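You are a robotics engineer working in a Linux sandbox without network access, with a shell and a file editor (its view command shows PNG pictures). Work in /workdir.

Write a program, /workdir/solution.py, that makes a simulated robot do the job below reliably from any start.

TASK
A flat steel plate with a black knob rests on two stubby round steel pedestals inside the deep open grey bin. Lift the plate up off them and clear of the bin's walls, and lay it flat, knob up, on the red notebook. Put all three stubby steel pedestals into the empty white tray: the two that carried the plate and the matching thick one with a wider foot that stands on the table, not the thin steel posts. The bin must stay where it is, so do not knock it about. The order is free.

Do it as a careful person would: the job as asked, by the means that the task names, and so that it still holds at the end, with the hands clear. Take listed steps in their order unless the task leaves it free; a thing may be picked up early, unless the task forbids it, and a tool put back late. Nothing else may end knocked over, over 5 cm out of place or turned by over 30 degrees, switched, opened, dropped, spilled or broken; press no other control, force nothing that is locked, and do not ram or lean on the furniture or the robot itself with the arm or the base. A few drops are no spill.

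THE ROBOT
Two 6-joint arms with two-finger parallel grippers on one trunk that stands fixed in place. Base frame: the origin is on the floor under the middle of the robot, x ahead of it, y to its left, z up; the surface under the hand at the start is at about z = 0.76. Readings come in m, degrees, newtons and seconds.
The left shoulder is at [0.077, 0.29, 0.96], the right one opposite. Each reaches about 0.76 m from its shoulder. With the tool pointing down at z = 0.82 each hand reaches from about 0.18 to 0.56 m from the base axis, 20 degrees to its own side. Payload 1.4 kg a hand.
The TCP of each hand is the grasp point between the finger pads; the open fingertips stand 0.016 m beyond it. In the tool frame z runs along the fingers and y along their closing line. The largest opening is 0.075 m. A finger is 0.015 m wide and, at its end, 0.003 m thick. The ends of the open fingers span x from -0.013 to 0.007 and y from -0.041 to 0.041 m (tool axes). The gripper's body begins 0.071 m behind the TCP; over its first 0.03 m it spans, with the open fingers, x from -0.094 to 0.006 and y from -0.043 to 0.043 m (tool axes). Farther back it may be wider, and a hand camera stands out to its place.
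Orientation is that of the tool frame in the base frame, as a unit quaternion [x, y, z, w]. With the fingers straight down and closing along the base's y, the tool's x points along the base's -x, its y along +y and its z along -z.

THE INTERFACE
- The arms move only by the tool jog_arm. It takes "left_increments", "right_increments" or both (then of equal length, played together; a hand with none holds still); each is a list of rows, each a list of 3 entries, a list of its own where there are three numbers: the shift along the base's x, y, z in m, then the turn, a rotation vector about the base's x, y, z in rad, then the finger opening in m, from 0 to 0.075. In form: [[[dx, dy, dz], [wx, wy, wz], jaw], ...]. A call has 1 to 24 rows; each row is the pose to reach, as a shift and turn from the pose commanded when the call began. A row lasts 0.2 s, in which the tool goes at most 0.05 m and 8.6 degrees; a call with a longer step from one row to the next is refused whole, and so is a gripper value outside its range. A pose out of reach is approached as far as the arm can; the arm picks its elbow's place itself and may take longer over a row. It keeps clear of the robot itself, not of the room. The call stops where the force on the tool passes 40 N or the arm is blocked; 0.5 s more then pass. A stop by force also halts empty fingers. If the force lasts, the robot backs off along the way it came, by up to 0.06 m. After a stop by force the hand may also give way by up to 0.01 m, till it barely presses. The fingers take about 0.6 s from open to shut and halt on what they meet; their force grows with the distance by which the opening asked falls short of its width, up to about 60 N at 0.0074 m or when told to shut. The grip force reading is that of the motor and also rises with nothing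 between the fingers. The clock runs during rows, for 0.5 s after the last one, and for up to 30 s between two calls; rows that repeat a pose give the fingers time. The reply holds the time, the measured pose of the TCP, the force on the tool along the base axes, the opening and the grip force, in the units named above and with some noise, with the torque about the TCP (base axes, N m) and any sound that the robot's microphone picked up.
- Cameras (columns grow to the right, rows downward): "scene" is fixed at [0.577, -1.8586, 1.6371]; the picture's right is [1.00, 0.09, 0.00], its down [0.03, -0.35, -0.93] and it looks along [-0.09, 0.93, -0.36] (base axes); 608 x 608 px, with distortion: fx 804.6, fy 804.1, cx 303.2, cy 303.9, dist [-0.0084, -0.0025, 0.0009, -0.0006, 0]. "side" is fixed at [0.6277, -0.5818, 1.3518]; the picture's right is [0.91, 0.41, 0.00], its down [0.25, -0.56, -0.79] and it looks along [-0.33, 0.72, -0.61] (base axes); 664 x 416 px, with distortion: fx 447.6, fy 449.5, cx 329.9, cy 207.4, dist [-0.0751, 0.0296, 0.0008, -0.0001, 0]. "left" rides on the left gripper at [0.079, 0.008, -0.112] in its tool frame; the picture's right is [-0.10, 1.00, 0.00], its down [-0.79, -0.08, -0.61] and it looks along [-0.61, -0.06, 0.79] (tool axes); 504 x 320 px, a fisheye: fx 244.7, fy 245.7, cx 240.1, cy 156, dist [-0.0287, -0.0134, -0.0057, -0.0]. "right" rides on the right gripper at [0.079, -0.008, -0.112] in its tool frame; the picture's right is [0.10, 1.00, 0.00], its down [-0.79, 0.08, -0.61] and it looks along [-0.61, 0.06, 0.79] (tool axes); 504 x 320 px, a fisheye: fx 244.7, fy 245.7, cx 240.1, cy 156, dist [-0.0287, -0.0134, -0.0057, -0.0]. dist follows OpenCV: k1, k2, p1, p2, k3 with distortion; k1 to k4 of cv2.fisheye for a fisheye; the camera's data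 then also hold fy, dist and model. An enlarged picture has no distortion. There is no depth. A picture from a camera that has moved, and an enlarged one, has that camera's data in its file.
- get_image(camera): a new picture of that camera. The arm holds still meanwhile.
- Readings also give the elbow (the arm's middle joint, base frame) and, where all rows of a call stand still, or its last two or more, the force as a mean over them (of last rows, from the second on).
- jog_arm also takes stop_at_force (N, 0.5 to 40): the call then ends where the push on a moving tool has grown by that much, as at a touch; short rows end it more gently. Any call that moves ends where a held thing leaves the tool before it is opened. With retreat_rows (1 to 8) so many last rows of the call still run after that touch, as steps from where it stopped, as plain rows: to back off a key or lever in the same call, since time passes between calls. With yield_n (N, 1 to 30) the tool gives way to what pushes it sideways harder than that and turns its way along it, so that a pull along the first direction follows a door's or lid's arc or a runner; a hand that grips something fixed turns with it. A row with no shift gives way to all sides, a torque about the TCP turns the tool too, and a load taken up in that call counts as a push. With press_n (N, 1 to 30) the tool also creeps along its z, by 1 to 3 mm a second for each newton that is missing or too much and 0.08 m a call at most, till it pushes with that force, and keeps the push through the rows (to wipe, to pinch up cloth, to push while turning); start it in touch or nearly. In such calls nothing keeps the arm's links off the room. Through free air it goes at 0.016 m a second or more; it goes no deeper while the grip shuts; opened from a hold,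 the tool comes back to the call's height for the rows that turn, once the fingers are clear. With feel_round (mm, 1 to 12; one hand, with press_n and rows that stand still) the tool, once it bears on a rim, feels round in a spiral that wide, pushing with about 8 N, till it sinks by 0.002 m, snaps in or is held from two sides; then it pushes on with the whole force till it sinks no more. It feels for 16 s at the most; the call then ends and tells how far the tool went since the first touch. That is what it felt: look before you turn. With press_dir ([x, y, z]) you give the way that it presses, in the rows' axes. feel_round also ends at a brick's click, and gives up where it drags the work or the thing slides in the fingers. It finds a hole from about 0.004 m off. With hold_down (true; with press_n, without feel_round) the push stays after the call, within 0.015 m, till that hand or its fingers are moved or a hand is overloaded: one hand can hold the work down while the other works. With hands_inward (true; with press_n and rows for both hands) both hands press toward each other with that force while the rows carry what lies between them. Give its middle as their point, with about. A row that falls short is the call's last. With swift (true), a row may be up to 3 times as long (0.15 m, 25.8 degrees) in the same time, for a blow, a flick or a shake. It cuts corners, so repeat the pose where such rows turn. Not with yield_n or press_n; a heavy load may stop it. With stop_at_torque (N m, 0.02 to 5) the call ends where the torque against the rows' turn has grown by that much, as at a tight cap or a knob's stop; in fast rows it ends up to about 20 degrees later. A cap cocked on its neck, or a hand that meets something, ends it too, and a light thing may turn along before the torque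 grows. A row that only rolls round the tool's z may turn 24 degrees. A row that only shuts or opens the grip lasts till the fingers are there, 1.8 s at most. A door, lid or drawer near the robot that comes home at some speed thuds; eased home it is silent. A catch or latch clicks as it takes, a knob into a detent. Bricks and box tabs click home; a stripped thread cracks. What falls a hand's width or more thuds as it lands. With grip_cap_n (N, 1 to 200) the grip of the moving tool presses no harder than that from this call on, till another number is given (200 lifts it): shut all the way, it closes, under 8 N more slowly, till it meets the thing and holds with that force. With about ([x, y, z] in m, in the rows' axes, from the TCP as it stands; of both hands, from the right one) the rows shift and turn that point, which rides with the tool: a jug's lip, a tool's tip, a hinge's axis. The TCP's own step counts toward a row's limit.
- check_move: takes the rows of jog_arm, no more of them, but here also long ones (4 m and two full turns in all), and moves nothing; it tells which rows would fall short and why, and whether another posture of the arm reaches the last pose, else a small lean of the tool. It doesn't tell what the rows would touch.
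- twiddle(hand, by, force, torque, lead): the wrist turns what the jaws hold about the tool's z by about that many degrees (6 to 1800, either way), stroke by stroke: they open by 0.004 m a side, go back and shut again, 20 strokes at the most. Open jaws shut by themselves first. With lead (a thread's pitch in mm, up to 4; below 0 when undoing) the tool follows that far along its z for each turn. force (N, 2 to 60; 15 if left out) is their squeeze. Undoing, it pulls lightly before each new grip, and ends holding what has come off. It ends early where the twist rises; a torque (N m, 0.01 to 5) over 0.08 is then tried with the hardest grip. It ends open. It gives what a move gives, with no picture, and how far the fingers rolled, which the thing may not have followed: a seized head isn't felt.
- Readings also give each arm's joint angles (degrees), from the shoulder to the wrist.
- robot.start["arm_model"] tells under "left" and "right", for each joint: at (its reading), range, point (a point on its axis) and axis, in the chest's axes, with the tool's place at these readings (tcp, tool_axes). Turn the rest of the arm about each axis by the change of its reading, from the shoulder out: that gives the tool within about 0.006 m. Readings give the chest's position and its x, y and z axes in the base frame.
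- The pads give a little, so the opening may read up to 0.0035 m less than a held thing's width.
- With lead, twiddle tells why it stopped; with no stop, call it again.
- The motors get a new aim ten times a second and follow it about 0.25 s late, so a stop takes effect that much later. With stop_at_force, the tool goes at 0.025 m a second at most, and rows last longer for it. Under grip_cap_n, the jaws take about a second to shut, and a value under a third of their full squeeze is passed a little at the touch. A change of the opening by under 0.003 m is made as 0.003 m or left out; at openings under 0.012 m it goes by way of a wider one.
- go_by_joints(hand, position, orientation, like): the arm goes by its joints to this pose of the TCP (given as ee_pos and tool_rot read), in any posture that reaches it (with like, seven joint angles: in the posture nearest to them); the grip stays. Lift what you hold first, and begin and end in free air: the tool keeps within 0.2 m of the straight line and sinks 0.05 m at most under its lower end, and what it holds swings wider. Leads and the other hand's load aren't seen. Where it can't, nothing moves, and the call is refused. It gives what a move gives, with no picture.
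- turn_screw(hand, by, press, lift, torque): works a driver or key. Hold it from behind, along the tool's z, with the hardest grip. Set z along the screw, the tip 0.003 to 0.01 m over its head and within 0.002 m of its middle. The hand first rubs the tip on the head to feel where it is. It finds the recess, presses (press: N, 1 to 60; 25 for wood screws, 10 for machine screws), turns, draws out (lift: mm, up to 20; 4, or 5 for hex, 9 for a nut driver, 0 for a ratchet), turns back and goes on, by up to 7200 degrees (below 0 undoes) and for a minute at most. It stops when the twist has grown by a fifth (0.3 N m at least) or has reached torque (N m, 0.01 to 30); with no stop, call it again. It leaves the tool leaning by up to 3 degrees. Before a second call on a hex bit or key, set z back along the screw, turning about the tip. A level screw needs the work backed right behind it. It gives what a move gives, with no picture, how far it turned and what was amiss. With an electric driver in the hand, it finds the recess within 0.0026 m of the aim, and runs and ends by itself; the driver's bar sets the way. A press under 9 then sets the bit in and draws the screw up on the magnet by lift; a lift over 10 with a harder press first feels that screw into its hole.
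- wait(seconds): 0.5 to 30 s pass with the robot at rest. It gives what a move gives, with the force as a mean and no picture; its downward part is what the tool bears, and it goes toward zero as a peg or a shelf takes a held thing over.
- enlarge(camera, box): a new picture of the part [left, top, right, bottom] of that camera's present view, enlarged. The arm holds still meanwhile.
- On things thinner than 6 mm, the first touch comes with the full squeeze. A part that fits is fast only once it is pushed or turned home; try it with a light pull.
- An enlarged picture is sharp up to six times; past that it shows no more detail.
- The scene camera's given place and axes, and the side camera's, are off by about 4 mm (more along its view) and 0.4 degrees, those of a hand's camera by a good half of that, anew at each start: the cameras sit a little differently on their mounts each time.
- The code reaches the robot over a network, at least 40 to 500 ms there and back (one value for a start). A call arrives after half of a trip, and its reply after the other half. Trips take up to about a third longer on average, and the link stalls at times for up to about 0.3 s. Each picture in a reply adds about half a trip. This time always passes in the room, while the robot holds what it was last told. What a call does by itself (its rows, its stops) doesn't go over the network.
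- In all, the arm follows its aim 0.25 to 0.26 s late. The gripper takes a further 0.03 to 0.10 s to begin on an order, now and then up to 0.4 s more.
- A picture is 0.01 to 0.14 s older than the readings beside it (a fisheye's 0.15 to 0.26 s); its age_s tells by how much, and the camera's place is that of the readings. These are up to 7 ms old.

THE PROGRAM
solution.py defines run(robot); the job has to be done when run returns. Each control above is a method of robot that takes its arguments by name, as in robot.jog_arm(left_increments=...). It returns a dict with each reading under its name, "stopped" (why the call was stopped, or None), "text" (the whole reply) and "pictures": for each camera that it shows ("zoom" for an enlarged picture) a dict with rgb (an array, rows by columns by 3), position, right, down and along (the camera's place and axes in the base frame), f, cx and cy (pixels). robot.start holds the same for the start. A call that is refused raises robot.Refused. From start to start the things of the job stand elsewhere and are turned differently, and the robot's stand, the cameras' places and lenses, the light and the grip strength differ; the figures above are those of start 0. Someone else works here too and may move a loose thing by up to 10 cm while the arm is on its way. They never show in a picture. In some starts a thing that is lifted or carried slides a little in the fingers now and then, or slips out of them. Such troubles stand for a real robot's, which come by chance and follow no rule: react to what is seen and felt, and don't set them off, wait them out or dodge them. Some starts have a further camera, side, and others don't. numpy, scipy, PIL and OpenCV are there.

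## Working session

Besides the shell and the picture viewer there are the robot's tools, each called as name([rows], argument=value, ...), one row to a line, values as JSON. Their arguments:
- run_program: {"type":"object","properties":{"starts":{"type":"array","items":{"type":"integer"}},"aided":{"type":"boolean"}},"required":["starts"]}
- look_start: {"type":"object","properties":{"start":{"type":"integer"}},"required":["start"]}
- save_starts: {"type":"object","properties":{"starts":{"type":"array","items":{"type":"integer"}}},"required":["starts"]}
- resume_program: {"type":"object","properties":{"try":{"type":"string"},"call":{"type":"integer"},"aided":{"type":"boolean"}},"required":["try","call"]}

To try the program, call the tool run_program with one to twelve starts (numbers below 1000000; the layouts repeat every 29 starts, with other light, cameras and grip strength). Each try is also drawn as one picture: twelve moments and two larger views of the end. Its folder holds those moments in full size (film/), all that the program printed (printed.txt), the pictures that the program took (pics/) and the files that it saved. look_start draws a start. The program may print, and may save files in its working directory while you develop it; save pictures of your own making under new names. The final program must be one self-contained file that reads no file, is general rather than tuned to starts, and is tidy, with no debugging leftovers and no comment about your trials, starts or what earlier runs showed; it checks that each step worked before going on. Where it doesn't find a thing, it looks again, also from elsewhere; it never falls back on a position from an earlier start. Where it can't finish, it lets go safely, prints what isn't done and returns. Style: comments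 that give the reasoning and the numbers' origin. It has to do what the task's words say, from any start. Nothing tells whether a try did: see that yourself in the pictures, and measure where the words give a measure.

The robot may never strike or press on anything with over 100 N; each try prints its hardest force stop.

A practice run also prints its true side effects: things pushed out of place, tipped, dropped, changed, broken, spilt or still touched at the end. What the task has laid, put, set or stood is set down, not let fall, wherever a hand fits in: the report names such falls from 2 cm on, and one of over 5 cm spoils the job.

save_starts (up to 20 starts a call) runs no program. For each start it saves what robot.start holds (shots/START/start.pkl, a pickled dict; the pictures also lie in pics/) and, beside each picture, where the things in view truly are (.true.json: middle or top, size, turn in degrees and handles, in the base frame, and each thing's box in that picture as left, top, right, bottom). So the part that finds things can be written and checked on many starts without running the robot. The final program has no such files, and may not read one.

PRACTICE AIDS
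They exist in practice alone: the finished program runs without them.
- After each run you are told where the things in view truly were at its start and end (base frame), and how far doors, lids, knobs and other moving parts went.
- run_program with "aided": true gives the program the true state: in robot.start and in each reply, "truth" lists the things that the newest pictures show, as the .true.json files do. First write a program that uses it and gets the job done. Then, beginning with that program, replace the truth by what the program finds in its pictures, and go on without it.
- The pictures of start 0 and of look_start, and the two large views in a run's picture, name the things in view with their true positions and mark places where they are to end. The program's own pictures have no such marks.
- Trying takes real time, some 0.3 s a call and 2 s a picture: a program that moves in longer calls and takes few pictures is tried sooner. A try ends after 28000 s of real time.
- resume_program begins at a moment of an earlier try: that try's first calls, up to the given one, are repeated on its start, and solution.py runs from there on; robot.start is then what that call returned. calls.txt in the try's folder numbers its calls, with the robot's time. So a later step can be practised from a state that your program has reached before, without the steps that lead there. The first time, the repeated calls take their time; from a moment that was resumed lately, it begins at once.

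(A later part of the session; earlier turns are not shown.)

```bash
cd /workdir; cat src/d_things.py
```

```text
# --------------------------------------------------------------------------- things
def bin_shape():
    """The rim's three high sides, the ledge inside the back one, and the low wall's top."""
    x, y = BIN_HALF
    rim, low = BIN_RIM - TABLE - 0.002, BIN_LOW_WALL - TABLE - 0.001
    return np.concatenate([*box((x + 0.001, y + 0.0015), rim)[1:], box((x, y - 0.0055), rim)[2],
                           box((x, y - 0.004), low)[0]])


BIN_SHAPE = bin_shape()
TRAY_SHAPE = np.concatenate(box(TRAY_HALF, TRAY_RIM - TABLE - 0.003, 0.004))
BOOK_SHAPE = np.concatenate(box(BOOK_HALF, BOOK_TOP - TABLE - 0.003))


class Thing:
    """Something to be carried.  Its frame stands on the middle of its underside.

    Each kind gives:
    SHAPE   its edges;
    SOLE    points that outline its underside;
    WIDTHS  the range of the jaw's reading in a sound grip (the pads give by 3.5 mm);
    SKEW    the angle of the closing line from square to its axis at which a grip becomes poor;
    DROOP   its lean, as it is set down, at which that becomes poor;
    SWAY    the lever by which rolled fingers are moved aside, to pass it evenly on both sides.
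    """

    def __init__(self, frame):
        self.frame = np.array(frame, float)

    def axis(self):
        return frame_axes(self.frame)[:, 2]

    def up(self):
        """The direction in the thing that is to point up when it is set down."""
        return self.axis()

    def lean(self):
        return np.arccos(np.clip(self.up()[2], -1, 1))

    def grip(self):
        """What leans does so towards a wall, so it is taken a few millimetres from there."""
        return self.frame[:3] + (self.GRIP_HEIGHT - 0.008) * self.axis() + 0.008 * UP

    def tipping(self, pick):
        """How far the hand has to give way as its fingers shut in that pose."""
        return np.zeros(6)

    def hull(self):
        """The points that could catch on something, from the grip point, once it is level."""
        return (self.SOLE - to_frame(self.frame, self.grip())) @ turn(UP, self.frame[3]).T


class Plate(Thing):
    NAME, WIDTHS = "plate", (2 * KNOB_R - 0.006, 2 * KNOB_R + 0.004)
    GRIP_HEIGHT = KNOB_TOP - 0.006      # on the knob's head, the finger ends 1 cm off the plate
    SKEW, DROOP, SWAY = 0.4, 0.02, 0.006
    SOLE = grid(spread(PLATE_HALF[0], 0.01), spread(PLATE_HALF[1], 0.01), [0])
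    KNOB = np.concatenate([ring(KNOB_R, KNOB_TOP, 24), *flanks(KNOB_R, 0.006, KNOB_TOP - 0.002)])
    OUTLINE = np.concatenate(box(PLATE_HALF, PLATE_THICK, 0.007))
    SHAPE = np.r_[OUTLINE, KNOB]

    def blocks(self):
        return [block(self.frame, (0, 0), PLATE_HALF, self.frame[2] + PLATE_THICK - 0.005),
                block(self.frame, (0, 0), (0, 0), self.frame[2] + KNOB_TOP, KNOB_R)]


class Pedestal(Thing):
    NAME, WIDTHS = "pedestal", (2 * POST_R - 0.006, 2 * FOOT_R + 0.003)
    GRIP_HEIGHT = POST_H - 0.010        # well above its centre of mass, so it hangs upright
    SKEW, DROOP, SWAY = 0.8, 0.3, 0.016     # it rights itself from a lean of up to 0.7
    SOLE = ring(FOOT_R, 0, 24)[:, :3]
    # The top with the screw in its middle, the shaft, and the foot; the edges are chamfered.
    SHAPE = np.concatenate([ring(POST_R - 0.0005, POST_H, 28), ring(FOOT_R - 0.0003, 0.0005, 32, -1),
                            *flanks(POST_R - 0.0005, FOOT_H + 0.003, POST_H - 0.002)])

    def tipping(self, pick):
        # Rolled fingers turn it over the rim of its foot, which moves its top aside and up.
        return sideways(pick, 0.032) + raised(ORIGIN, 0.02 * abs(np.sin(pick[5])))

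    def crest(self):
        """The highest point above its centre of mass."""
        return self.frame[:3] + POST_H * UP

    def blocks(self):
        return [block(self.frame, (0, 0), (0, 0), self.frame[2] + POST_H, (POST_R + FOOT_R) / 2)]


class FallenPedestal(Pedestal):
    """It rests on the rims of its foot and its top, and is carried as it lies."""

    SKEW = 0.38                         # from 0.6 on it no longer fits between the fingers
    LEAN = np.pi / 2 + (FOOT_R - POST_R) / (POST_H - FOOT_H)
    # Roughly, from above: the polished shaft is streaked lengthwise, with edges across its ends.
    PLAN = np.concatenate([line((-0.013, y, 0), (0.013, y, 0), 0.002) for y in spread(0.014, 0.002)]
                          + [line((end * x, -0.014, 0), (end * x, 0.014, 0), 0.002)
                             for end in (-1, 1) for x in np.arange(0.015, 0.026, 0.002)])

    @classmethod
    def guesses(cls, match):
        """Frames round a match of the plan, which doesn't tell at which end the foot is."""
        along, across, yaw, end = grid(spread(0.009, 0.003) - POST_H / 2, spread(0.004, 0.002),
                                       spread(0.15, 0.15), [0, np.pi]).T
        way = np.exp(1j * (match[3] + yaw + end))
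        foot, lean = complex(*match[:2]) + (along + 1j * across) * way, 1j * cls.LEAN * way
        return np.c_[foot.real, foot.imag, match[2] + 0 * yaw, 0 * yaw, lean.real, lean.imag]

    def up(self):
        return UP

    def grip(self):
        # Clear of the foot, and 5 mm above the axis to keep the finger ends off the floor.
        return self.frame[:3] + 0.023 * self.axis() + 0.005 * UP

    tipping = Thing.tipping             # it is round about the axis of a roll

    def crest(self):
        return self.frame[:3] + 0.018 * self.axis() + POST_R * UP

    def hull(self):
        return to_world(self.frame, np.r_[self.SOLE, ring(POST_R, POST_H, 24)[:, :3]]) - self.grip()

    def blocks(self):
        x, y, _ = self.axis()
        plan = np.r_[self.frame[:3], np.arctan2(y, x)]
        return [block(plan, (POST_H / 2, 0), (POST_H / 2 - 0.01, 0.004), self.frame[2] + FOOT_R, 0.01)]


def inside(frame, half, points):
    return (abs(to_frame(frame, points)[..., :2]) < half).all(-1)


class Scene:
    """Where everything is, as last seen.

    The least scores lie between what the things and what their best look-alikes reach.
    """

    AREA = ((0.26, 0.7), (-0.5, 0.45))                         # the bench within the arms' reach
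    HALF_TURN = np.radians(np.arange(0, 180, 3))

    def __init__(self):
        self.bin = self.tray = self.book = self.plate = None
        self.pedestals = []
        self.bare = set()                   # the cells of the bench whose holes have been seen

    def things(self):
        return [thing for thing in (self.plate, *self.pedestals) if thing]

    def in_bin(self, point):
        return inside(self.bin, BIN_HALF, point)

    def in_tray(self, thing):
        """Within the rim, and no higher than the floor of the tray would bear it."""
        grip = thing.grip()
        return inside(self.tray, np.subtract(TRAY_HALF, 0.01), grip) and grip[2] < TRAY_FLOOR + POST_H

    def walls(self):
        """The bin, with the ledge inside its back and the lips beside its low wall; the tray."""
        x, y = BIN_HALF
        return [*wall_blocks(self.bin, BIN_HALF, 0.0025, BIN_RIM, BIN_LOW_WALL),
                block(self.bin, (0, y - 0.004), (x, 0.005), BIN_RIM, bottom=BIN_RIM - 0.016),
                block(self.bin, (0.005 - x, -y), (0.007, 0.0025), BIN_RIM),
                block(self.bin, (x - 0.005, -y), (0.007, 0.0025), BIN_RIM),
                *wall_blocks(self.tray, TRAY_HALF, 0.002, TRAY_RIM, TRAY_RIM)]

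    def far_edge(self):
        """Beyond this x the bench holds other people's gear.

        A hand or the plate sticks out 0.1 m from the grip point, and no more is needed.
        """
        return max(frame[0] for frame in (self.bin, self.tray, self.book) if frame is not None) + 0.12

    def area(self, radius):
        """Where the middle of a loose thing of that size may be."""
        return (self.AREA[0][0], self.far_edge() - radius), self.AREA[1]

    def find(self, finder, name, shape, yaws, least, known, others=()):
        """The frame of something flat on the bench; sought anew unless it is plainly still there."""
        freedom = [0.0015, 0.0015, 0, 0.02, 0, 0]
        score, frame = (0, None) if known is None else finder.fit(shape, known[None], freedom)
        if score < 1.5 * least:
            anew = finder.fit(shape, finder.scan(shape, self.AREA, TABLE, yaws, 3, others), freedom)
            # Had it been moved, half of its sides at most would still fit at the old place.
            if anew[0] > 1.5 * score:
                score, frame = anew
        print("  ", name, round(float(score), 2), frame.round(4)[:4])  # DEV
        if score < least:
            raise Trouble(f"the {name} isn't in sight")
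        return frame

    def update(self, views):
        for view in views:
            self.bare |= set(map(tuple, np.round((view.holes + view.place[:2]) / PITCH).astype(int)))
        full_turn = np.r_[self.HALF_TURN, self.HALF_TURN - np.pi]
        self.bin = self.find(Finder(views), "bin", BIN_SHAPE, full_turn, 0.25, self.bin)
        finder, red_finder = Finder(views, self.bin), Finder(views, self.bin, "red")
        self.book = self.find(red_finder, "notebook", BOOK_SHAPE, self.HALF_TURN, 0.2, self.book)
        self.plate = self.find_plate(finder)
        # The plate has much the same size as the tray, and hides it while the two overlap.
        if self.tray is None or apart(self.plate.frame, self.tray) > PLATE_HALF[0] + TRAY_HALF[1]:
            self.tray = self.find(finder, "tray", TRAY_SHAPE, self.HALF_TURN, 0.28, self.tray,
                                  (self.plate.frame, self.book))
        self.pedestals = self.find_pedestals(finder)

    def find_plate(self, finder):
        """Level on something, the likeliest first, or else leaning near where it last was."""
        def rate(frames):
            # The bin, the tray and the notebook have straight edges too, and a pedestal may
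            # pass for the knob: both parts must fit.  The black knob has the fainter edges.
            outline, knob = finder.score(Plate.OUTLINE, frames), finder.score(Plate.KNOB, frames)
            return np.minimum(outline, knob + 0.12)

        last = self.plate.frame if self.plate else self.bin
        near, anywhere = np.add.outer(last[:2], (-0.06, 0.06)), self.area(0.05)
        best, best_frame = 0.29, None
        for area, height in ((near, BIN_FLOOR + POST_H), (anywhere, BOOK_TOP + 0.002),
                             (anywhere, TABLE), (near, BIN_RIM), (near, None)):
            if height:
                guesses = finder.scan(Plate.SHAPE, area, height, self.HALF_TURN, 3)
            else:
                turns = grid(self.HALF_TURN[::2], spread(0.96, 0.12), spread(0.96, 0.12))
                guesses = finder.sweep(Plate.SHAPE, last, turns[np.hypot(*turns[:, 1:].T) < 0.97], 100)
            freedom = np.r_[[0.002] * 3, 0.03, [0 if height else 0.03] * 2]
            # The last fit is to all edges alike, lest a knob be made up from stray ones.
            _, frame = finder.fit(Plate.SHAPE, refine(rate, guesses, freedom)[1][None], freedom)
            # A free lean fits a level plate a little better by chance, hence its handicap.
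            score = rate(frame[None])[0] * (1 if height else 0.95)
            print("   plate", round(float(score), 2), round(float(finder.score(Plate.KNOB, frame[None])[0]), 2), frame.round(4))  # DEV
            if score > best:
                best, best_frame = score, frame
            if best > 0.4:                                     # beyond doubt
                break
        if best_frame is None:
            raise Trouble("the plate isn't in sight")
        return Plate(best_frame)

    def find_pedestals(self, finder):
        """The three best matches; fallen ones are sought only if the standing ones leave doubt."""
        area, walls = self.area(0.02), self.walls()

        def best_three(fits):
            found = []
            for score, thing in sorted(fits, key=lambda fit: -fit[0]):
                # The knob has much the same size, and the corners of bin and tray are round.
                grip, core = thing.grip(), to_world(thing.frame, [0.01 * UP, 0.028 * UP])
                mistaken = inside(self.plate.frame, PLATE_HALF, grip) or crowding(walls, core, 0.004) > 2
                again = any(np.linalg.norm(grip - other.grip()) < 0.026 for _, other in found)
                if not mistaken and not again and score > 0.2: print("  ", type(thing).__name__, round(float(score), 2), thing.frame.round(4))  # DEV
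                if score > 0.27 and not mistaken and not again:
                    found.append((score, thing))
            return found[:3]

        fits = []
        for match in finder.scan(Pedestal.SHAPE, area, TABLE + 0.002, [0], 10):
            score, frame = finder.fit(Pedestal.SHAPE, match[None], [0.0015] * 3 + [0] * 3)
            fits.append((score, Pedestal(frame)))
        expected = 1 if self.in_bin(self.plate.frame) else 3       # the plate covers two
        if sum(score > 0.35 for score, _ in best_three(fits)) < expected:
            height, freedom = TABLE + FOOT_R + 0.002, [0.001] * 3 + [0, 0.04, 0.04]
            for match in finder.scan(FallenPedestal.PLAN, area, height, self.HALF_TURN[::4], 15):
                score, frame = finder.fit(Pedestal.SHAPE, FallenPedestal.guesses(match), freedom)
                fits.append((score, FallenPedestal(frame)))
        return [thing for _, thing in best_three(fits)]
```

```bash
cd /workdir; cat src/a_head.py src/b_view.py
```

```text
"""Move a knobbed plate from a bin onto a notebook, and three pedestals into a tray.

The bench's grid of holes gives the true pose of each picture from a hand's camera, and so
calibrates the soft arms.  The things are found by fitting their edges to several such pictures.
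Then one thing is carried, on a way planned with a model of the hand, and all is looked at anew:
that checks the step, and it also catches whatever has slipped, rolled or been moved meanwhile.
"""
import copy
from typing import NamedTuple

import cv2
import numpy as np
from scipy.optimize import least_squares
from scipy.spatial.transform import Rotation as Rot

# --------------------------------------------------------------------------- sizes
# Metres and radians throughout.  The sizes of the things are measured in calibrated pictures.
TABLE = 0.76                        # height of the bench top
PITCH = 0.025                       # spacing of its tapped holes (metric optical bench)
BIN_HALF = (0.073, 0.1155)          # to the middle of the 5 mm rim; the low wall is at -y
BIN_FLOOR, BIN_LOW_WALL, BIN_RIM = TABLE + 0.004, TABLE + 0.071, TABLE + 0.125
TRAY_HALF = (0.074, 0.054)          # to the middle of the 2 mm rim
TRAY_FLOOR, TRAY_RIM = TABLE + 0.004, TABLE + 0.018
BOOK_HALF, BOOK_TOP = (0.0733, 0.1045), TABLE + 0.013       # its red part, without the spiral
PLATE_HALF, PLATE_THICK = (0.058, 0.0825), 0.002
KNOB_R, KNOB_TOP = 0.0115, 0.028    # top: above the plate's underside
POST_R, FOOT_R, FOOT_H, POST_H = 0.0125, 0.016, 0.005, 0.038    # a pedestal

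# The point between the pads, 12 mm from the finger ends and in the middle of their width
# (tool axes), at which a thing is held.  All planned poses are poses of this point.
GRIP = np.array([-0.003, 0.0, 0.004])
JAW_WIDE = 0.075
JAW_OPEN = 0.041                    # 8 mm of play a side; wider fingers would fill the bin
JAW_NARROW = 0.002                  # shut, without squeezing: a single tip to push with
FREE_AIR = TABLE + 0.21             # from here up a hand is clear of everything
UP = np.array([0.0, 0.0, 1.0])
ORIGIN = np.zeros(6)                # the robot's own frame


class Trouble(Exception):
    """A step didn't work out; the main loop looks again and decides anew."""


def turn(axis, angle):
    """Rotation matrices about one axis, for any array of angles."""
    cross = np.cross(np.eye(3), axis)
    angle = np.asarray(angle, float)[..., None, None]
    return np.eye(3) + np.sin(angle) * cross + (1 - np.cos(angle)) * (cross @ cross)


def rotvec(matrix):
    return Rot.from_matrix(matrix).as_rotvec()


def from_rotvec(vector):
    return Rot.from_rotvec(vector).as_matrix()


def apply(matrix, vector):
    return np.einsum("...ij,...j->...i", matrix, vector)


def apart(a, b):
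    """The level distance between points or frames."""
    return np.linalg.norm(a[..., :2] - b[..., :2], axis=-1)


def wrap(value, period):
    return (value + period / 2) % period - period / 2


def grid(*axes):
    """All combinations of the axes' values, one a row."""
    return np.stack(np.meshgrid(*axes, indexing="ij"), -1).reshape(-1, len(axes))


def spread(half, step):
    """Values from -half to half, zero among them, about a step apart."""
    count = int(round(half / step))
    return np.arange(-count, count + 1) * half / max(count, 1)


def circle(radius, count):
    angles = np.linspace(0, 2 * np.pi, count, endpoint=False)
    return radius * np.c_[np.cos(angles), np.sin(angles)]


def frame_axes(frame):
    """Orientation of frames (x, y, z, yaw, lean about x, lean about y) of things."""
    frame = np.asarray(frame)
    lean = np.concatenate([frame[..., 4:], 0 * frame[..., :1]], -1)
    return from_rotvec(lean) @ turn(UP, frame[..., 3])


def to_world(frame, points):
    return np.asarray(points) @ frame_axes(frame).swapaxes(-1, -2) + frame[..., None, :3]


def to_frame(frame, points):
    return (np.asarray(points)[..., :3] - frame[:3]) @ frame_axes(frame)


def tool_axes(pose):
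    """Orientation of poses (x, y, z, heading, tilt, roll) of a hand.

    With all angles 0 the fingers point down and close along y.  A tilt swings them up
    towards the heading, which lengthens the arm's reach and keeps the closing line level,
    as upright cylinders need it.  A roll leans the hand sideways, away from a wall.
    """
    pose = np.asarray(pose)
    return (turn(UP, pose[..., 3]) @ turn([1, 0, 0], pose[..., 5]) @ turn([0, -1, 0], pose[..., 4])
            @ np.diag([-1.0, 1, -1]))


def in_hand(pose, points):
    """Where points, given in tool axes from the grip point, are in each of some poses."""
    return points @ tool_axes(pose).swapaxes(-1, -2) + pose[..., None, :3]


def raised(pose, height):
    return pose + np.array([0, 0, height, 0, 0, 0])


def sideways(pose, length):
    """The level shift of a point that far up the fingers, as a roll leans them."""
    shift = np.zeros_like(pose)
    shift[..., :3] = -length * np.sin(pose[..., 5:]) * turn(UP, pose[..., 3])[..., 1]
    return shift


# ------------------------------------------------------------------------- pictures
def edge_slopes(image):
    """The image's gradient, scaled so that faint and strong edges both have a length near 1."""
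    slopes = np.dstack(np.gradient(cv2.GaussianBlur(image, (0, 0), 0.7))[::-1])
    strongest = cv2.blur(cv2.dilate(np.linalg.norm(slopes, axis=2), np.ones((3, 3))), (3, 3))
    return slopes / (strongest + 0.03)[..., None]              # 0.03 is just above the grain


class View:
    """A picture with its lens and its place in the world."""

    def __init__(self, picture):
        self.rgb = picture["rgb"]
        self.place = np.array(picture["position"], float)
        self.axes = from_rotvec(rotvec(np.array([picture[k] for k in ("right", "down", "along")]).T))
        self.focal = np.array([picture["f"], picture.get("fy", picture["f"])])
        self.centre = np.array([picture["cx"], picture["cy"]])
        self.fisheye = picture.get("model") == "fisheye"
        self.dist = np.array(picture.get("dist", np.zeros(5)), float)
        # Logarithms make contrasts independent of the light; the offset calms the grain
        # in dark parts.
        self.grey = np.log(self.rgb.astype(np.float32).mean(2) + 12)
        self.clear = np.ones(self.grey.shape, np.float32)      # 0 where the own hand is
        self.holes = np.zeros((0, 2))                          # the bench's, from below the camera
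        red, green, blue = np.moveaxis(np.log(self.rgb.astype(np.float32) + 12), -1, 0)
        # The notebook's red is 2 to 4 times its green and blue; under 1.4 is a warm light.
        redness = np.clip(red - np.maximum(green, blue), 0.35, 0.8)
        self.edges = {"grey": edge_slopes(self.grey), "red": edge_slopes(redness)}

    def project(self, points):
        """Pixels of world points; far outside the picture for those that the lens can't see."""
        x, y, z = np.moveaxis((points - self.place) @ self.axes, -1, 0)
        k = self.dist
        if self.fisheye:
            r = np.hypot(x, y) + 1e-9
            t = np.arctan2(r, z)
            scale = t * np.polyval([k[3], k[2], k[1], k[0], 1], t * t) / r
            u, v, seen = x * scale, y * scale, t < 1.1         # the lens's circle ends there
        else:
            a, b = x / np.maximum(z, 1e-3), y / np.maximum(z, 1e-3)
            r2 = a * a + b * b
            scale = np.polyval([k[4], k[1], k[0], 1], r2)
            u = a * scale + 2 * k[2] * a * b + k[3] * (r2 + 2 * a * a)
            v = b * scale + 2 * k[3] * a * b + k[2] * (r2 + 2 * b * b)
            seen = (z > 0) & (r2 < 1.5)
        pixels = np.stack([u, v], -1) * self.focal + self.centre
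        pixels[~seen] = -999
        return pixels.astype(np.float32)

    @staticmethod
    def sample(image, pixels):
        """Values of an image at a table of pixels; 0 outside."""
        return cv2.remap(image, pixels, None, cv2.INTER_LINEAR)

    def take_mask(self, wide):
        """An enlarged view has the hand wherever the wide one from the same place has it."""
        pixels = np.moveaxis(np.indices(self.grey.shape)[::-1], 0, -1)
        rays = np.dstack([(pixels - self.centre) / self.focal, np.ones(self.grey.shape)])
        self.clear = wide.sample(wide.clear, wide.project(wide.place + rays @ self.axes.T))

    def find_holes(self):
        """World places of small dark spots on the bench plane, as the view is posed now."""
        res = 0.0012
        steps = spread(0.36, res)
        middle = self.place[:2] + 0.15 * self.axes[:2, 2]
        plane = grid(middle[0] + steps, middle[1] + steps, [TABLE]).reshape(len(steps), -1, 3)
        pixels = self.project(plane)
        top = cv2.GaussianBlur(self.sample(self.grey, pixels), (0, 0), 1.2)
        # Skip far and grazing parts, where one hole spacing covers under 4.5 pixels.
        a, b = np.gradient(pixels, axis=(0, 1))
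        detail = (np.abs(a[..., 0] * b[..., 1] - a[..., 1] * b[..., 0])
                  / (np.sqrt((a * a + b * b).sum(-1)) + 1e-9))
        usable = (detail * PITCH / res > 4.5) & (self.sample(self.clear, pixels) > 0.99)
        usable = cv2.erode(usable.astype(np.uint8), np.ones((13, 13)), borderValue=0) > 0
        # A hole (6 mm) is darker than everything on a ring of 7.5 mm radius round it.
        ring = cv2.circle(np.zeros((13, 13), np.uint8), (6, 6), 6, 1)
        depth = cv2.erode(top, ring) - top
        i, j = np.nonzero(usable & (depth > 0.035) & (top == cv2.erode(top, np.ones((11, 11)))))

        def vertex(before, after):
            return 0.5 * (before - after) / np.maximum(before - 2 * top[i, j] + after, 1e-4)

        shift = np.c_[vertex(top[i - 1, j], top[i + 1, j]), vertex(top[i, j - 1], top[i, j + 1])]
        return plane[i, j] + np.c_[res * shift, np.zeros(len(i))]

    def lock(self, doubt):
        """Correct the view's pose so that the holes fall on whole multiples of the pitch.

        `doubt` is how far the orientation may be off.  Of the solutions whole cells apart,
        the nearest is taken.  Tells whether it worked.
        """
        rays = self.find_holes() - self.place
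        if len(rays) < 20:
            return False
        k = 2 * np.pi / PITCH
        # Coarse search: the right tilt, yaw and height bring all spots into one phase.  The
        # steps keep spots 0.2 m from the middle within a sixth of the pitch.
        yaws = spread(doubt, 0.022)
        heights = (self.place[2] - TABLE) * np.exp(spread(0.7 * doubt, 0.02))
        similarity = (np.exp(1j * yaws)[:, None] * heights * k).astype(np.complex64)
        best = (0, None)
        for tilt in grid(spread(doubt, 0.028), spread(doubt, 0.028), [0.0]):
            d = rays @ from_rotvec(tilt).T
            z = similarity[..., None] * ((d[:, 0] + 1j * d[:, 1]) / -d[:, 2]).astype(np.complex64)
            score = sum(np.hypot(np.cos(a).sum(-1), np.sin(a).sum(-1)) for a in (z.real, z.imag))
            i, j = np.unravel_index(score.argmax(), score.shape)
            if score[i, j] > best[0]:
                best = (score[i, j], np.r_[rotvec(turn(UP, yaws[i]) @ from_rotvec(tilt)),
                                           self.place[:2], TABLE + heights[j]])
        x = best[1]                                            # added turn, and new place

        def spots(x):
            d = rays @ from_rotvec(x[:3]).T
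            return x[3:5] + d[:, :2] * (TABLE - x[5]) / d[:, 2:]

        x[3:5] -= np.angle(np.exp(1j * k * spots(x)).sum(0)) / k
        for gate in (0.005, 0.003, 0.0025):
            holes = PITCH * np.round(spots(x) / PITCH)
            fits = np.linalg.norm(spots(x) - holes, axis=1) < gate
            # The weak prior only decides what a narrow patch of holes leaves open.
            x = least_squares(lambda x: np.r_[(spots(x) - holes)[fits].ravel() / 0.001,
                                              np.r_[x[:3], 3 * (x[5] - self.place[2])] * 3 / doubt],
                              x, loss="soft_l1", x_scale=0.01).x
        if fits.sum() < max(20, 0.3 * len(rays)):              # chance would fit 3 %
            return False
        self.holes = holes[fits] - x[3:5]
        # The fit trades tilt for place, and may so have wandered into the next cell.
        x[3:5] = self.place[:2] + wrap(x[3:5] - self.place[:2], PITCH)
        self.axes, self.place = from_rotvec(x[:3]) @ self.axes, x[3:]
        return True
```

```bash
cd /workdir; cat src/c_arm.py
```

```text
# ----------------------------------------------------------------------------- arms
class Chain:
    """Kinematics of one arm as its motors see it, from the robot's own description."""

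    def __init__(self, start, side):
        model = start["arm_model"][side]
        real = np.linalg.norm(model["axis"], axis=1) > 0.5     # one listed joint is a dummy
        chest, origin = np.array(start["chest axes"]).T, np.array(start["chest position"])
        self.rest = np.radians(model["at"])[real]
        self.limits = np.radians(model["range"])[real]
        self.points = np.array(model["point"])[real] @ chest.T + origin
        self.axes = np.array(model["axis"])[real] @ chest.T
        self.axes /= np.linalg.norm(self.axes, axis=1, keepdims=True)
        self.tool = from_rotvec(rotvec(chest @ np.array(model["tool_axes"]).T))
        self.grip = chest @ model["tcp"] + origin + self.tool @ GRIP

    def forward(self, q):
        """Grip point, tool axes and the joints' points, for any array of joint angles."""
        rotation, shift, joints = np.eye(3), np.zeros(np.shape(q)[:-1] + (3,)), []
        for k, (point, axis) in enumerate(zip(self.points, self.axes)):
            joints.append(apply(rotation, point) + shift)
            rotation = rotation @ turn(axis, q[..., k] - self.rest[k])
            shift = joints[-1] - apply(rotation, point)
        return apply(rotation, self.grip) + shift, rotation @ self.tool, np.stack(joints, -2)

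    def inverse(self, grip, axes):
        """Joint angles (elbow up) and the stretch left in the arm, below 0 if out of reach.

        A vertical joint turns a plane with three parallel joints; the last two axes meet in
        that plane, at the wrist.  Points of the plane are complex numbers, outward + i up.
        """
        base, shoulder, elbow, knuckle, fifth, sixth = self.points
        swing, roll, across = self.axes[4], self.axes[5], self.axes[1]
        outward = np.cross(across, UP)
        wrist = sixth + roll * ((fifth - sixth) @ roll)

        def planar(point):
            return (point - base) @ outward + 1j * point[..., 2]

        def angle(a, b, axis):
            return np.arctan2(np.cross(a, b) @ axis, (a * b).sum(-1) - (a @ axis) * (b @ axis))

        goal = grip + apply(axes, self.tool.T @ (wrist - self.grip))
        azimuth = angle(outward, goal - base, UP)
        back = turn(UP, -azimuth)
        rest = back @ axes @ self.tool.T                       # what joints 2 to 6 must turn
        pointing, upright = apply(rest, roll), np.cross(swing, across)
        upright *= np.sign(upright @ roll)
        q5 = (np.arcsin(np.clip(pointing @ across, -1, 1)) - np.arcsin(roll @ across)) \
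            * np.sign(np.cross(swing, upright) @ across)
        pitch = angle(upright, pointing, across)
        q6 = angle(swing, apply(turn(swing, -q5) @ turn(across, -pitch) @ rest, swing), roll)
        upper, fore = planar(elbow) - planar(shoulder), planar(knuckle) - planar(elbow)
        span = (planar(apply(back, goal - base) + base) - planar(shoulder)
                - (planar(wrist) - planar(knuckle)) * np.exp(-1j * pitch))
        cosine = (abs(span) ** 2 + abs(upper) ** 2 - abs(fore) ** 2) / (2 * abs(span * upper))
        upper_now = abs(upper) * np.exp(1j * (np.angle(span) + np.arccos(np.clip(cosine, -1, 1))))
        q2, q23 = np.angle(upper / upper_now), np.angle(fore / (span - upper_now))
        change = np.stack([azimuth * self.axes[0, 2], q2, q23 - q2, pitch - q23, q5, q6], -1)
        return self.rest + change, abs(upper) + abs(fore) - abs(span)


def hand_shape(jaw):
    """Balls (x, y, z, radius) that outline the hand, in tool axes from the grip point.

    Taken from pictures of the hand: a finger is a triangle that widens to x = -0.094 and
    thickens to 24 mm; behind it come the rail, the round motor and the camera's stalk.
    """
    balls = []
    for z in np.linspace(0.016, -0.064, 11):
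        front = -np.interp(-z, [-0.016, 0.008, 0.028, 0.04, 0.048], [0.01, 0.026, 0.045, 0.064, 0.094])
        thick = np.interp(-z, [-0.016, 0.012, 0.05], [0.003, 0.007, 0.024])
        for x in np.linspace(front, 0.007, 2 + int((0.007 - front) / 0.014)):
            balls += [(x, side * (jaw / 2 + y), z, 0) for side in (-1, 1) for y in (0, thick)]
    rail = grid(np.linspace(-0.085, -0.003, 7), spread(0.033, 0.014))
    balls += [(x, y, -0.08, 0.011) for x, y in rail if abs(y) > 0.03 or abs(x + 0.044) > 0.04]
    balls += [(-0.044, 0, z, 0.031) for z in np.linspace(-0.1, -0.2, 6)]
    balls += [(x, 0, -0.122, 0.01) for x in np.linspace(-0.01, 0.07, 9)]
    balls += [(0.086, y, -0.121, 0.016) for y in (-0.01, 0.01)]
    return np.array(balls) - np.r_[GRIP, 0]


class Arm:
    """One arm with its camera, calibrated against the bench's holes as it works.

    The true hand is up to 8 degrees and 2 cm from where it is read.  Offsets of the six
    joints, a small motion of the base and a small turn of the camera explain that to about
    a millimetre; these 15 numbers are fitted anew after every picture.
    """

    # Expected sizes of the 15 errors: joints (largest in the wrist), base turn, base shift
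    # (which also takes up where the grid of holes begins), camera turn.
    ERROR_SIZES = np.r_[[0.015] * 3, 0.05, 0.04, 0.06, [0.015] * 3, 0.025, 0.025, 0.012, [0.004] * 3]
    PIVOT = np.array([0.4, 0.0, TABLE])
    # How far each joint's reading stays behind its command in slow moves.
    FRICTION = np.array([0.003, 0.014, 0.007, 0.005, 0.005, 0.005])

    def __init__(self, robot, side):
        self.robot, self.side = robot, side
        self.chain = Chain(robot.start, side)
        # It waits beside its shoulder, clear of the other arm's work, and watches from there.
        outward = 1 if side == "left" else -1
        self.parking = np.array([0.26, 0.45 * outward, FREE_AIR + 0.03, -0.7 * outward, 0.5, 0])
        self.errors = np.zeros(15)
        self.sightings = []                 # (joint angles, true place and axes of the camera)
        self.cells_known = False
        self.reply = robot.start
        self.command = self.joints()        # the joint angles last asked for
        self.bias = 0                       # what is added to them against friction and sag
        self.jaw = JAW_WIDE
        grip, axes, _ = self.chain.forward(self.command)
        self.view = View(robot.start["pictures"][side])
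        self.given_mount = (self.view.place - grip) @ axes     # the camera in tool axes
        self.mount_axes = axes.T @ self.view.axes
        self.mount = self.given_mount

    # ---- readings and calibration
    def width(self):
        return self.reply[self.side + "_gripper_width"]

    def holds(self):
        return self.jaw == 0 and self.width() > 0.01

    def joints(self):
        axes = Rot.from_quat(self.reply[self.side + "_tool_rot"]).as_matrix()
        return self.chain.inverse(self.reply[self.side + "_ee_pos"] + axes @ GRIP, axes)[0]

    def true_tool(self, q, errors=None):
        errors = self.errors if errors is None else errors
        grip, axes, _ = self.chain.forward(q + errors[:6])
        base = from_rotvec(errors[6:9])
        return apply(base, grip - self.PIVOT) + self.PIVOT + errors[9:12], base @ axes

    def pose(self):
        """Where the hand truly is."""
        grip, axes = self.true_tool(self.joints())
        heading = np.arctan2(-axes[0, 1], axes[1, 1])
        return np.r_[grip, heading, np.arctan2(-axes[2, 0], -axes[2, 2]), np.arcsin(axes[2, 1])]

    def solve(self, poses):
        """Joint readings for true poses, and what is left of the reach and the joints' ranges."""
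        back = from_rotvec(-self.errors[6:9])
        grip = apply(back, poses[..., :3] - self.errors[9:12] - self.PIVOT) + self.PIVOT
        q, stretch = self.chain.inverse(grip, back @ tool_axes(poses))
        q = q - self.errors[:6]
        play = np.minimum(q - self.chain.limits[:, 0], self.chain.limits[:, 1] - q).min(-1)
        # The readings must be within reach as well as the truth; 0.2 m is the hand's length.
        stretch = np.minimum(stretch, self.chain.inverse(*self.chain.forward(q)[:2])[1])
        return q, np.minimum(stretch, 0.2 * play)

    def misfit(self, errors):
        """How far the tool is from where each picture puts it: shift and turn."""
        q, places, axes = (np.array(column) for column in zip(*self.sightings))
        seen = axes @ self.mount_axes.T
        grip, tool = self.true_tool(q, errors)
        return np.c_[grip - (places - seen @ self.mount),
                     rotvec(tool @ from_rotvec(errors[12:]) @ seen.swapaxes(1, 2))]

    def calibrate(self):
        # A picture gives the pose to about 1 mm and 0.003 rad.  The hand moves on from its
        # newest one, so that counts most.
        weights = np.outer([1] * (len(self.sightings) - 1) + [3],
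                           [self.cells_known / 0.001] * 2 + [1 / 0.001] + [1 / 0.003] * 3)

        def residuals(errors):
            return np.r_[(weights * self.misfit(errors)).ravel(), errors / self.ERROR_SIZES]

        self.errors = least_squares(residuals, self.errors, x_scale=self.ERROR_SIZES).x

    def count_cells(self):
        """Put the first pictures in the right cells of the grid, which holes alone can't tell.

        Their heights and orientations calibrate the arm well enough for that.
        """
        self.calibrate()
        gaps = self.misfit(self.errors)[:, :2] / PITCH
        common = np.angle(np.exp(2j * np.pi * gaps).sum(0)) / (2 * np.pi)
        print("   cells", (gaps - common).round(2).tolist())  # DEV
        for (_, place, _), cells in zip(self.sightings, np.round(gaps - common)):
            place[:2] += PITCH * cells                         # in place, so that the views follow
        self.cells_known = True
        self.calibrate()

    def renumber(self, offset):
        """Move this arm's world, with its views, by whole cells."""
        self.errors[9:11] += offset
        for _, place, _ in self.sightings:
            place[:2] += offset

    def fit_mount(self, views):
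        """Find the camera's true place on the hand from the outlines of the wide open fingers.

        It is up to 7 mm from the given one, which would shift every grasp by as much.
        """
        outline, outward = [], []
        for side in (-1, 1):
            for z in np.linspace(0.012, -0.046, 16):           # the outer edge of the back
                thick = np.interp(-z, [-0.012, 0.012, 0.046], [0.0023, 0.0062, 0.0204])
                outline.append((0.007, side * (JAW_WIDE / 2 + thick), z))
                outward.append((0, side, 0.3))
            for z, x, y in np.linspace((0.012, -0.011, 0.0006), (-0.026, -0.043, 0.002), 12):
                outline.append((x, side * (JAW_WIDE / 2 + y), z))      # the inner sloping edge
                outward.append((0, -side, 0))
        outline, outward = np.array(outline) - GRIP, 0.0007 * np.array(outward)
        mount = self.given_mount
        for step in (0.001, 0.00025):
            mounts = mount + grid(*[spread(9 * step, step)] * 3)
            score = 0
            for view in filter(lambda view: view.fisheye, views):
                grey = cv2.GaussianBlur(view.grey, (0, 0), 1)
                outer, inner = (view.sample(grey, view.project(
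                    (edge - mounts[:, None]) @ self.mount_axes @ view.axes.T + view.place))
                    for edge in (outline + outward, outline - outward))
                score = score + np.tanh((outer - inner) / 0.6).mean(1)     # fingers are dark
            mount = mounts[score.argmax()]
        self.mount = mount

    def look(self, target=None):
        """Take a picture, find its true pose and improve the calibration with it.

        Gives that view and, of a target, also an enlarged one.
        """
        picture = self.robot.get_image(camera=self.side)["pictures"][self.side]
        view = View(picture)
        read_axes = view.axes
        tool = view.axes @ self.mount_axes.T
        q = self.chain.inverse(view.place - tool @ self.given_mount, tool)[0]
        grip, axes = self.true_tool(q)
        view.place, view.axes = self.camera(grip, axes)
        self.mask_hand(view, grip, axes)
        # The orientation is up to 10 degrees off at first, and better known with each picture.
        doubt = (0.18, 0.07, 0.04, 0.01)[min(len(self.sightings), 3)]
        if view.lock(doubt):
            self.sightings.append((q, view.place, view.axes))
            print(f"   [{self.side} lock {len(view.holes)}]", (-1e3 * self.misfit(self.errors)[-1]).round(1))  # DEV
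            self.calibrate()
        self.view = view
        if target is None:
            return [view]
        # 200 pixels span the tray or the bin's floor, and come back over twice as sharp.
        middle = np.clip(view.project(target[None])[0], 100, np.subtract(view.grey.shape[::-1], 101))
        part = [int(middle[k] + side) for side in (-100, 100) for k in (0, 1)]
        close = View(self.robot.enlarge(camera=self.side, box=part)["pictures"]["zoom"])
        close.place, close.axes = view.place, view.axes @ read_axes.T @ close.axes
        close.take_mask(view)
        return [view, close]

    def camera(self, grip, axes):
        """Place and axes of the camera for a true pose of the tool."""
        axes = axes @ from_rotvec(self.errors[12:])
        return grip + axes @ self.mount, axes @ self.mount_axes

    def view_from(self, pose):
        """The last view as if taken in another pose, to tell what would show from there."""
        view = copy.copy(self.view)
        view.place, view.axes = self.camera(pose[:3], tool_axes(pose))
        return view

    def mask_hand(self, view, grip, axes):
        """Mark the parts of the picture that the fingers and their rail hide."""
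        balls = hand_shape(self.width())
        fingers = balls[balls[:, 3] == 0, :3]
        rail = grid([-0.094, 0.006], spread(0.045, 0.015), [-0.06, -0.09]) - GRIP
        for part in (fingers[fingers[:, 1] > 0], fingers[fingers[:, 1] < 0], rail):
            pixels = view.project(grip + part @ axes.T).astype(np.int32)
            cv2.fillConvexPoly(view.clear, cv2.convexHull(pixels[pixels[:, 0] > -999]), 0)
        view.clear = cv2.erode(view.clear, np.ones((9, 9)), borderValue=0)

    # ---- motion
    def play(self, angles, step=0.02, rest=1):
        """Command a list of joint angles, in rows of at most `step` metres and 0.1 rad."""
        rows = [self.command]
        for q in np.clip(angles, *(self.chain.limits + (0.02, -0.02)).T):      # a degree to spare
            grips, axes, _ = self.chain.forward(np.array([rows[-1], q]))
            length = max(np.linalg.norm(grips[1] - grips[0]) / step,
                         np.linalg.norm(rotvec(axes[1] @ axes[0].T)) / 0.1)
            rows += list(np.linspace(rows[-1], q, int(length + 0.95) + 1)[1:]) or [q]
        rows = rows[1:] + [rows[-1]] * rest                    # the arm trails by over a row
        for first in range(0, len(rows), 24):
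            batch = np.array([self.command] + rows[first:first + 24])
            grips, axes, _ = self.chain.forward(batch)
            tcp = grips - axes @ GRIP
            increments = [[(p - tcp[0]).tolist(), rotvec(a @ axes[0].T).tolist(), self.jaw]
                          for p, a in zip(tcp[1:], axes[1:])]
            self.reply = self.robot.jog_arm(**{self.side + "_increments": increments})
            # Either ends the call early, and the next one counts from where the arm is then.
            if self.reply["stopped"] or "out of reach" in self.reply["text"]:
                self.command, self.bias = self.joints(), 0
                raise Trouble(f"the {self.side} arm {self.reply['stopped'] or 'fell short of a pose'}")
            self.command = batch[-1]

    def follow(self, poses, step=0.02, rest=1):
        """Go through true poses on straight lines, and make sure of having got there."""
        self.play(self.solve(densify(np.array(poses), step)[1:])[0] + self.bias, step, rest)
        # Friction and a load leave it up to 2 cm off; twice that, and it has met something.
        if np.linalg.norm(self.pose()[:3] - poses[-1][:3]) > 0.04:
            raise Trouble(f"the {self.side} arm is held back")

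    def make_up(self, pose):
        """Friction and sag leave the hand short of a pose: add what is missing from now on."""
        goal = self.solve(pose)[0]
        self.bias = self.command + 0.8 * (goal - self.joints()) - goal
        return goal

    def settle(self, pose, tolerance=0.001):
        for _ in range(4):
            if np.linalg.norm(self.pose()[:3] - pose[:3]) < tolerance:
                break
            self.play([self.make_up(pose) + self.bias], rest=0)

    def creep(self, poses):
        """Follow a narrow way, making up for the errors after every second pose."""
        for first in range(0, len(poses) - 1, 2):
            self.follow(poses[first:first + 3], 0.011, rest=0)
            print("      creep", (1e3 * (self.pose() - poses[first:first + 3][-1])).round(1), self.width())  # DEV
            self.make_up(poses[first:first + 3][-1])

    def rise(self, poses):
        """Creep up from a standstill.

        The joints have to turn back for that.  Left to break loose one by one, they would
        draw the hand a centimetre aside; so each gets its friction's worth at once.
        """
        q = self.solve(poses[:2])[0]
        self.bias = self.FRICTION * np.tanh((q[-1] - q[0]) / 0.004)
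        self.creep(poses)

    def fly(self, *poses):
        """A quick move through free air."""
        self.bias = 0
        self.follow([self.pose(), *poses], 0.03, rest=2)

    def set_jaw(self, opening):
        self.jaw = opening
        self.play([self.command], rest=2)


def densify(poses, step, turn_step=0.1):
    """Poses along a polyline, no more than a step apart in place and in angle."""
    change = np.diff(poses, axis=0)
    lengths = np.maximum(np.linalg.norm(change[:, :3], axis=1) / step,
                         np.linalg.norm(change[:, 3:], axis=1) / turn_step)
    along = np.r_[0, np.cumsum(lengths + 1e-9)]
    marks = np.linspace(0, along[-1], int(along[-1]) + 2)
    return np.stack([np.interp(marks, along, column) for column in poses.T], -1)
```

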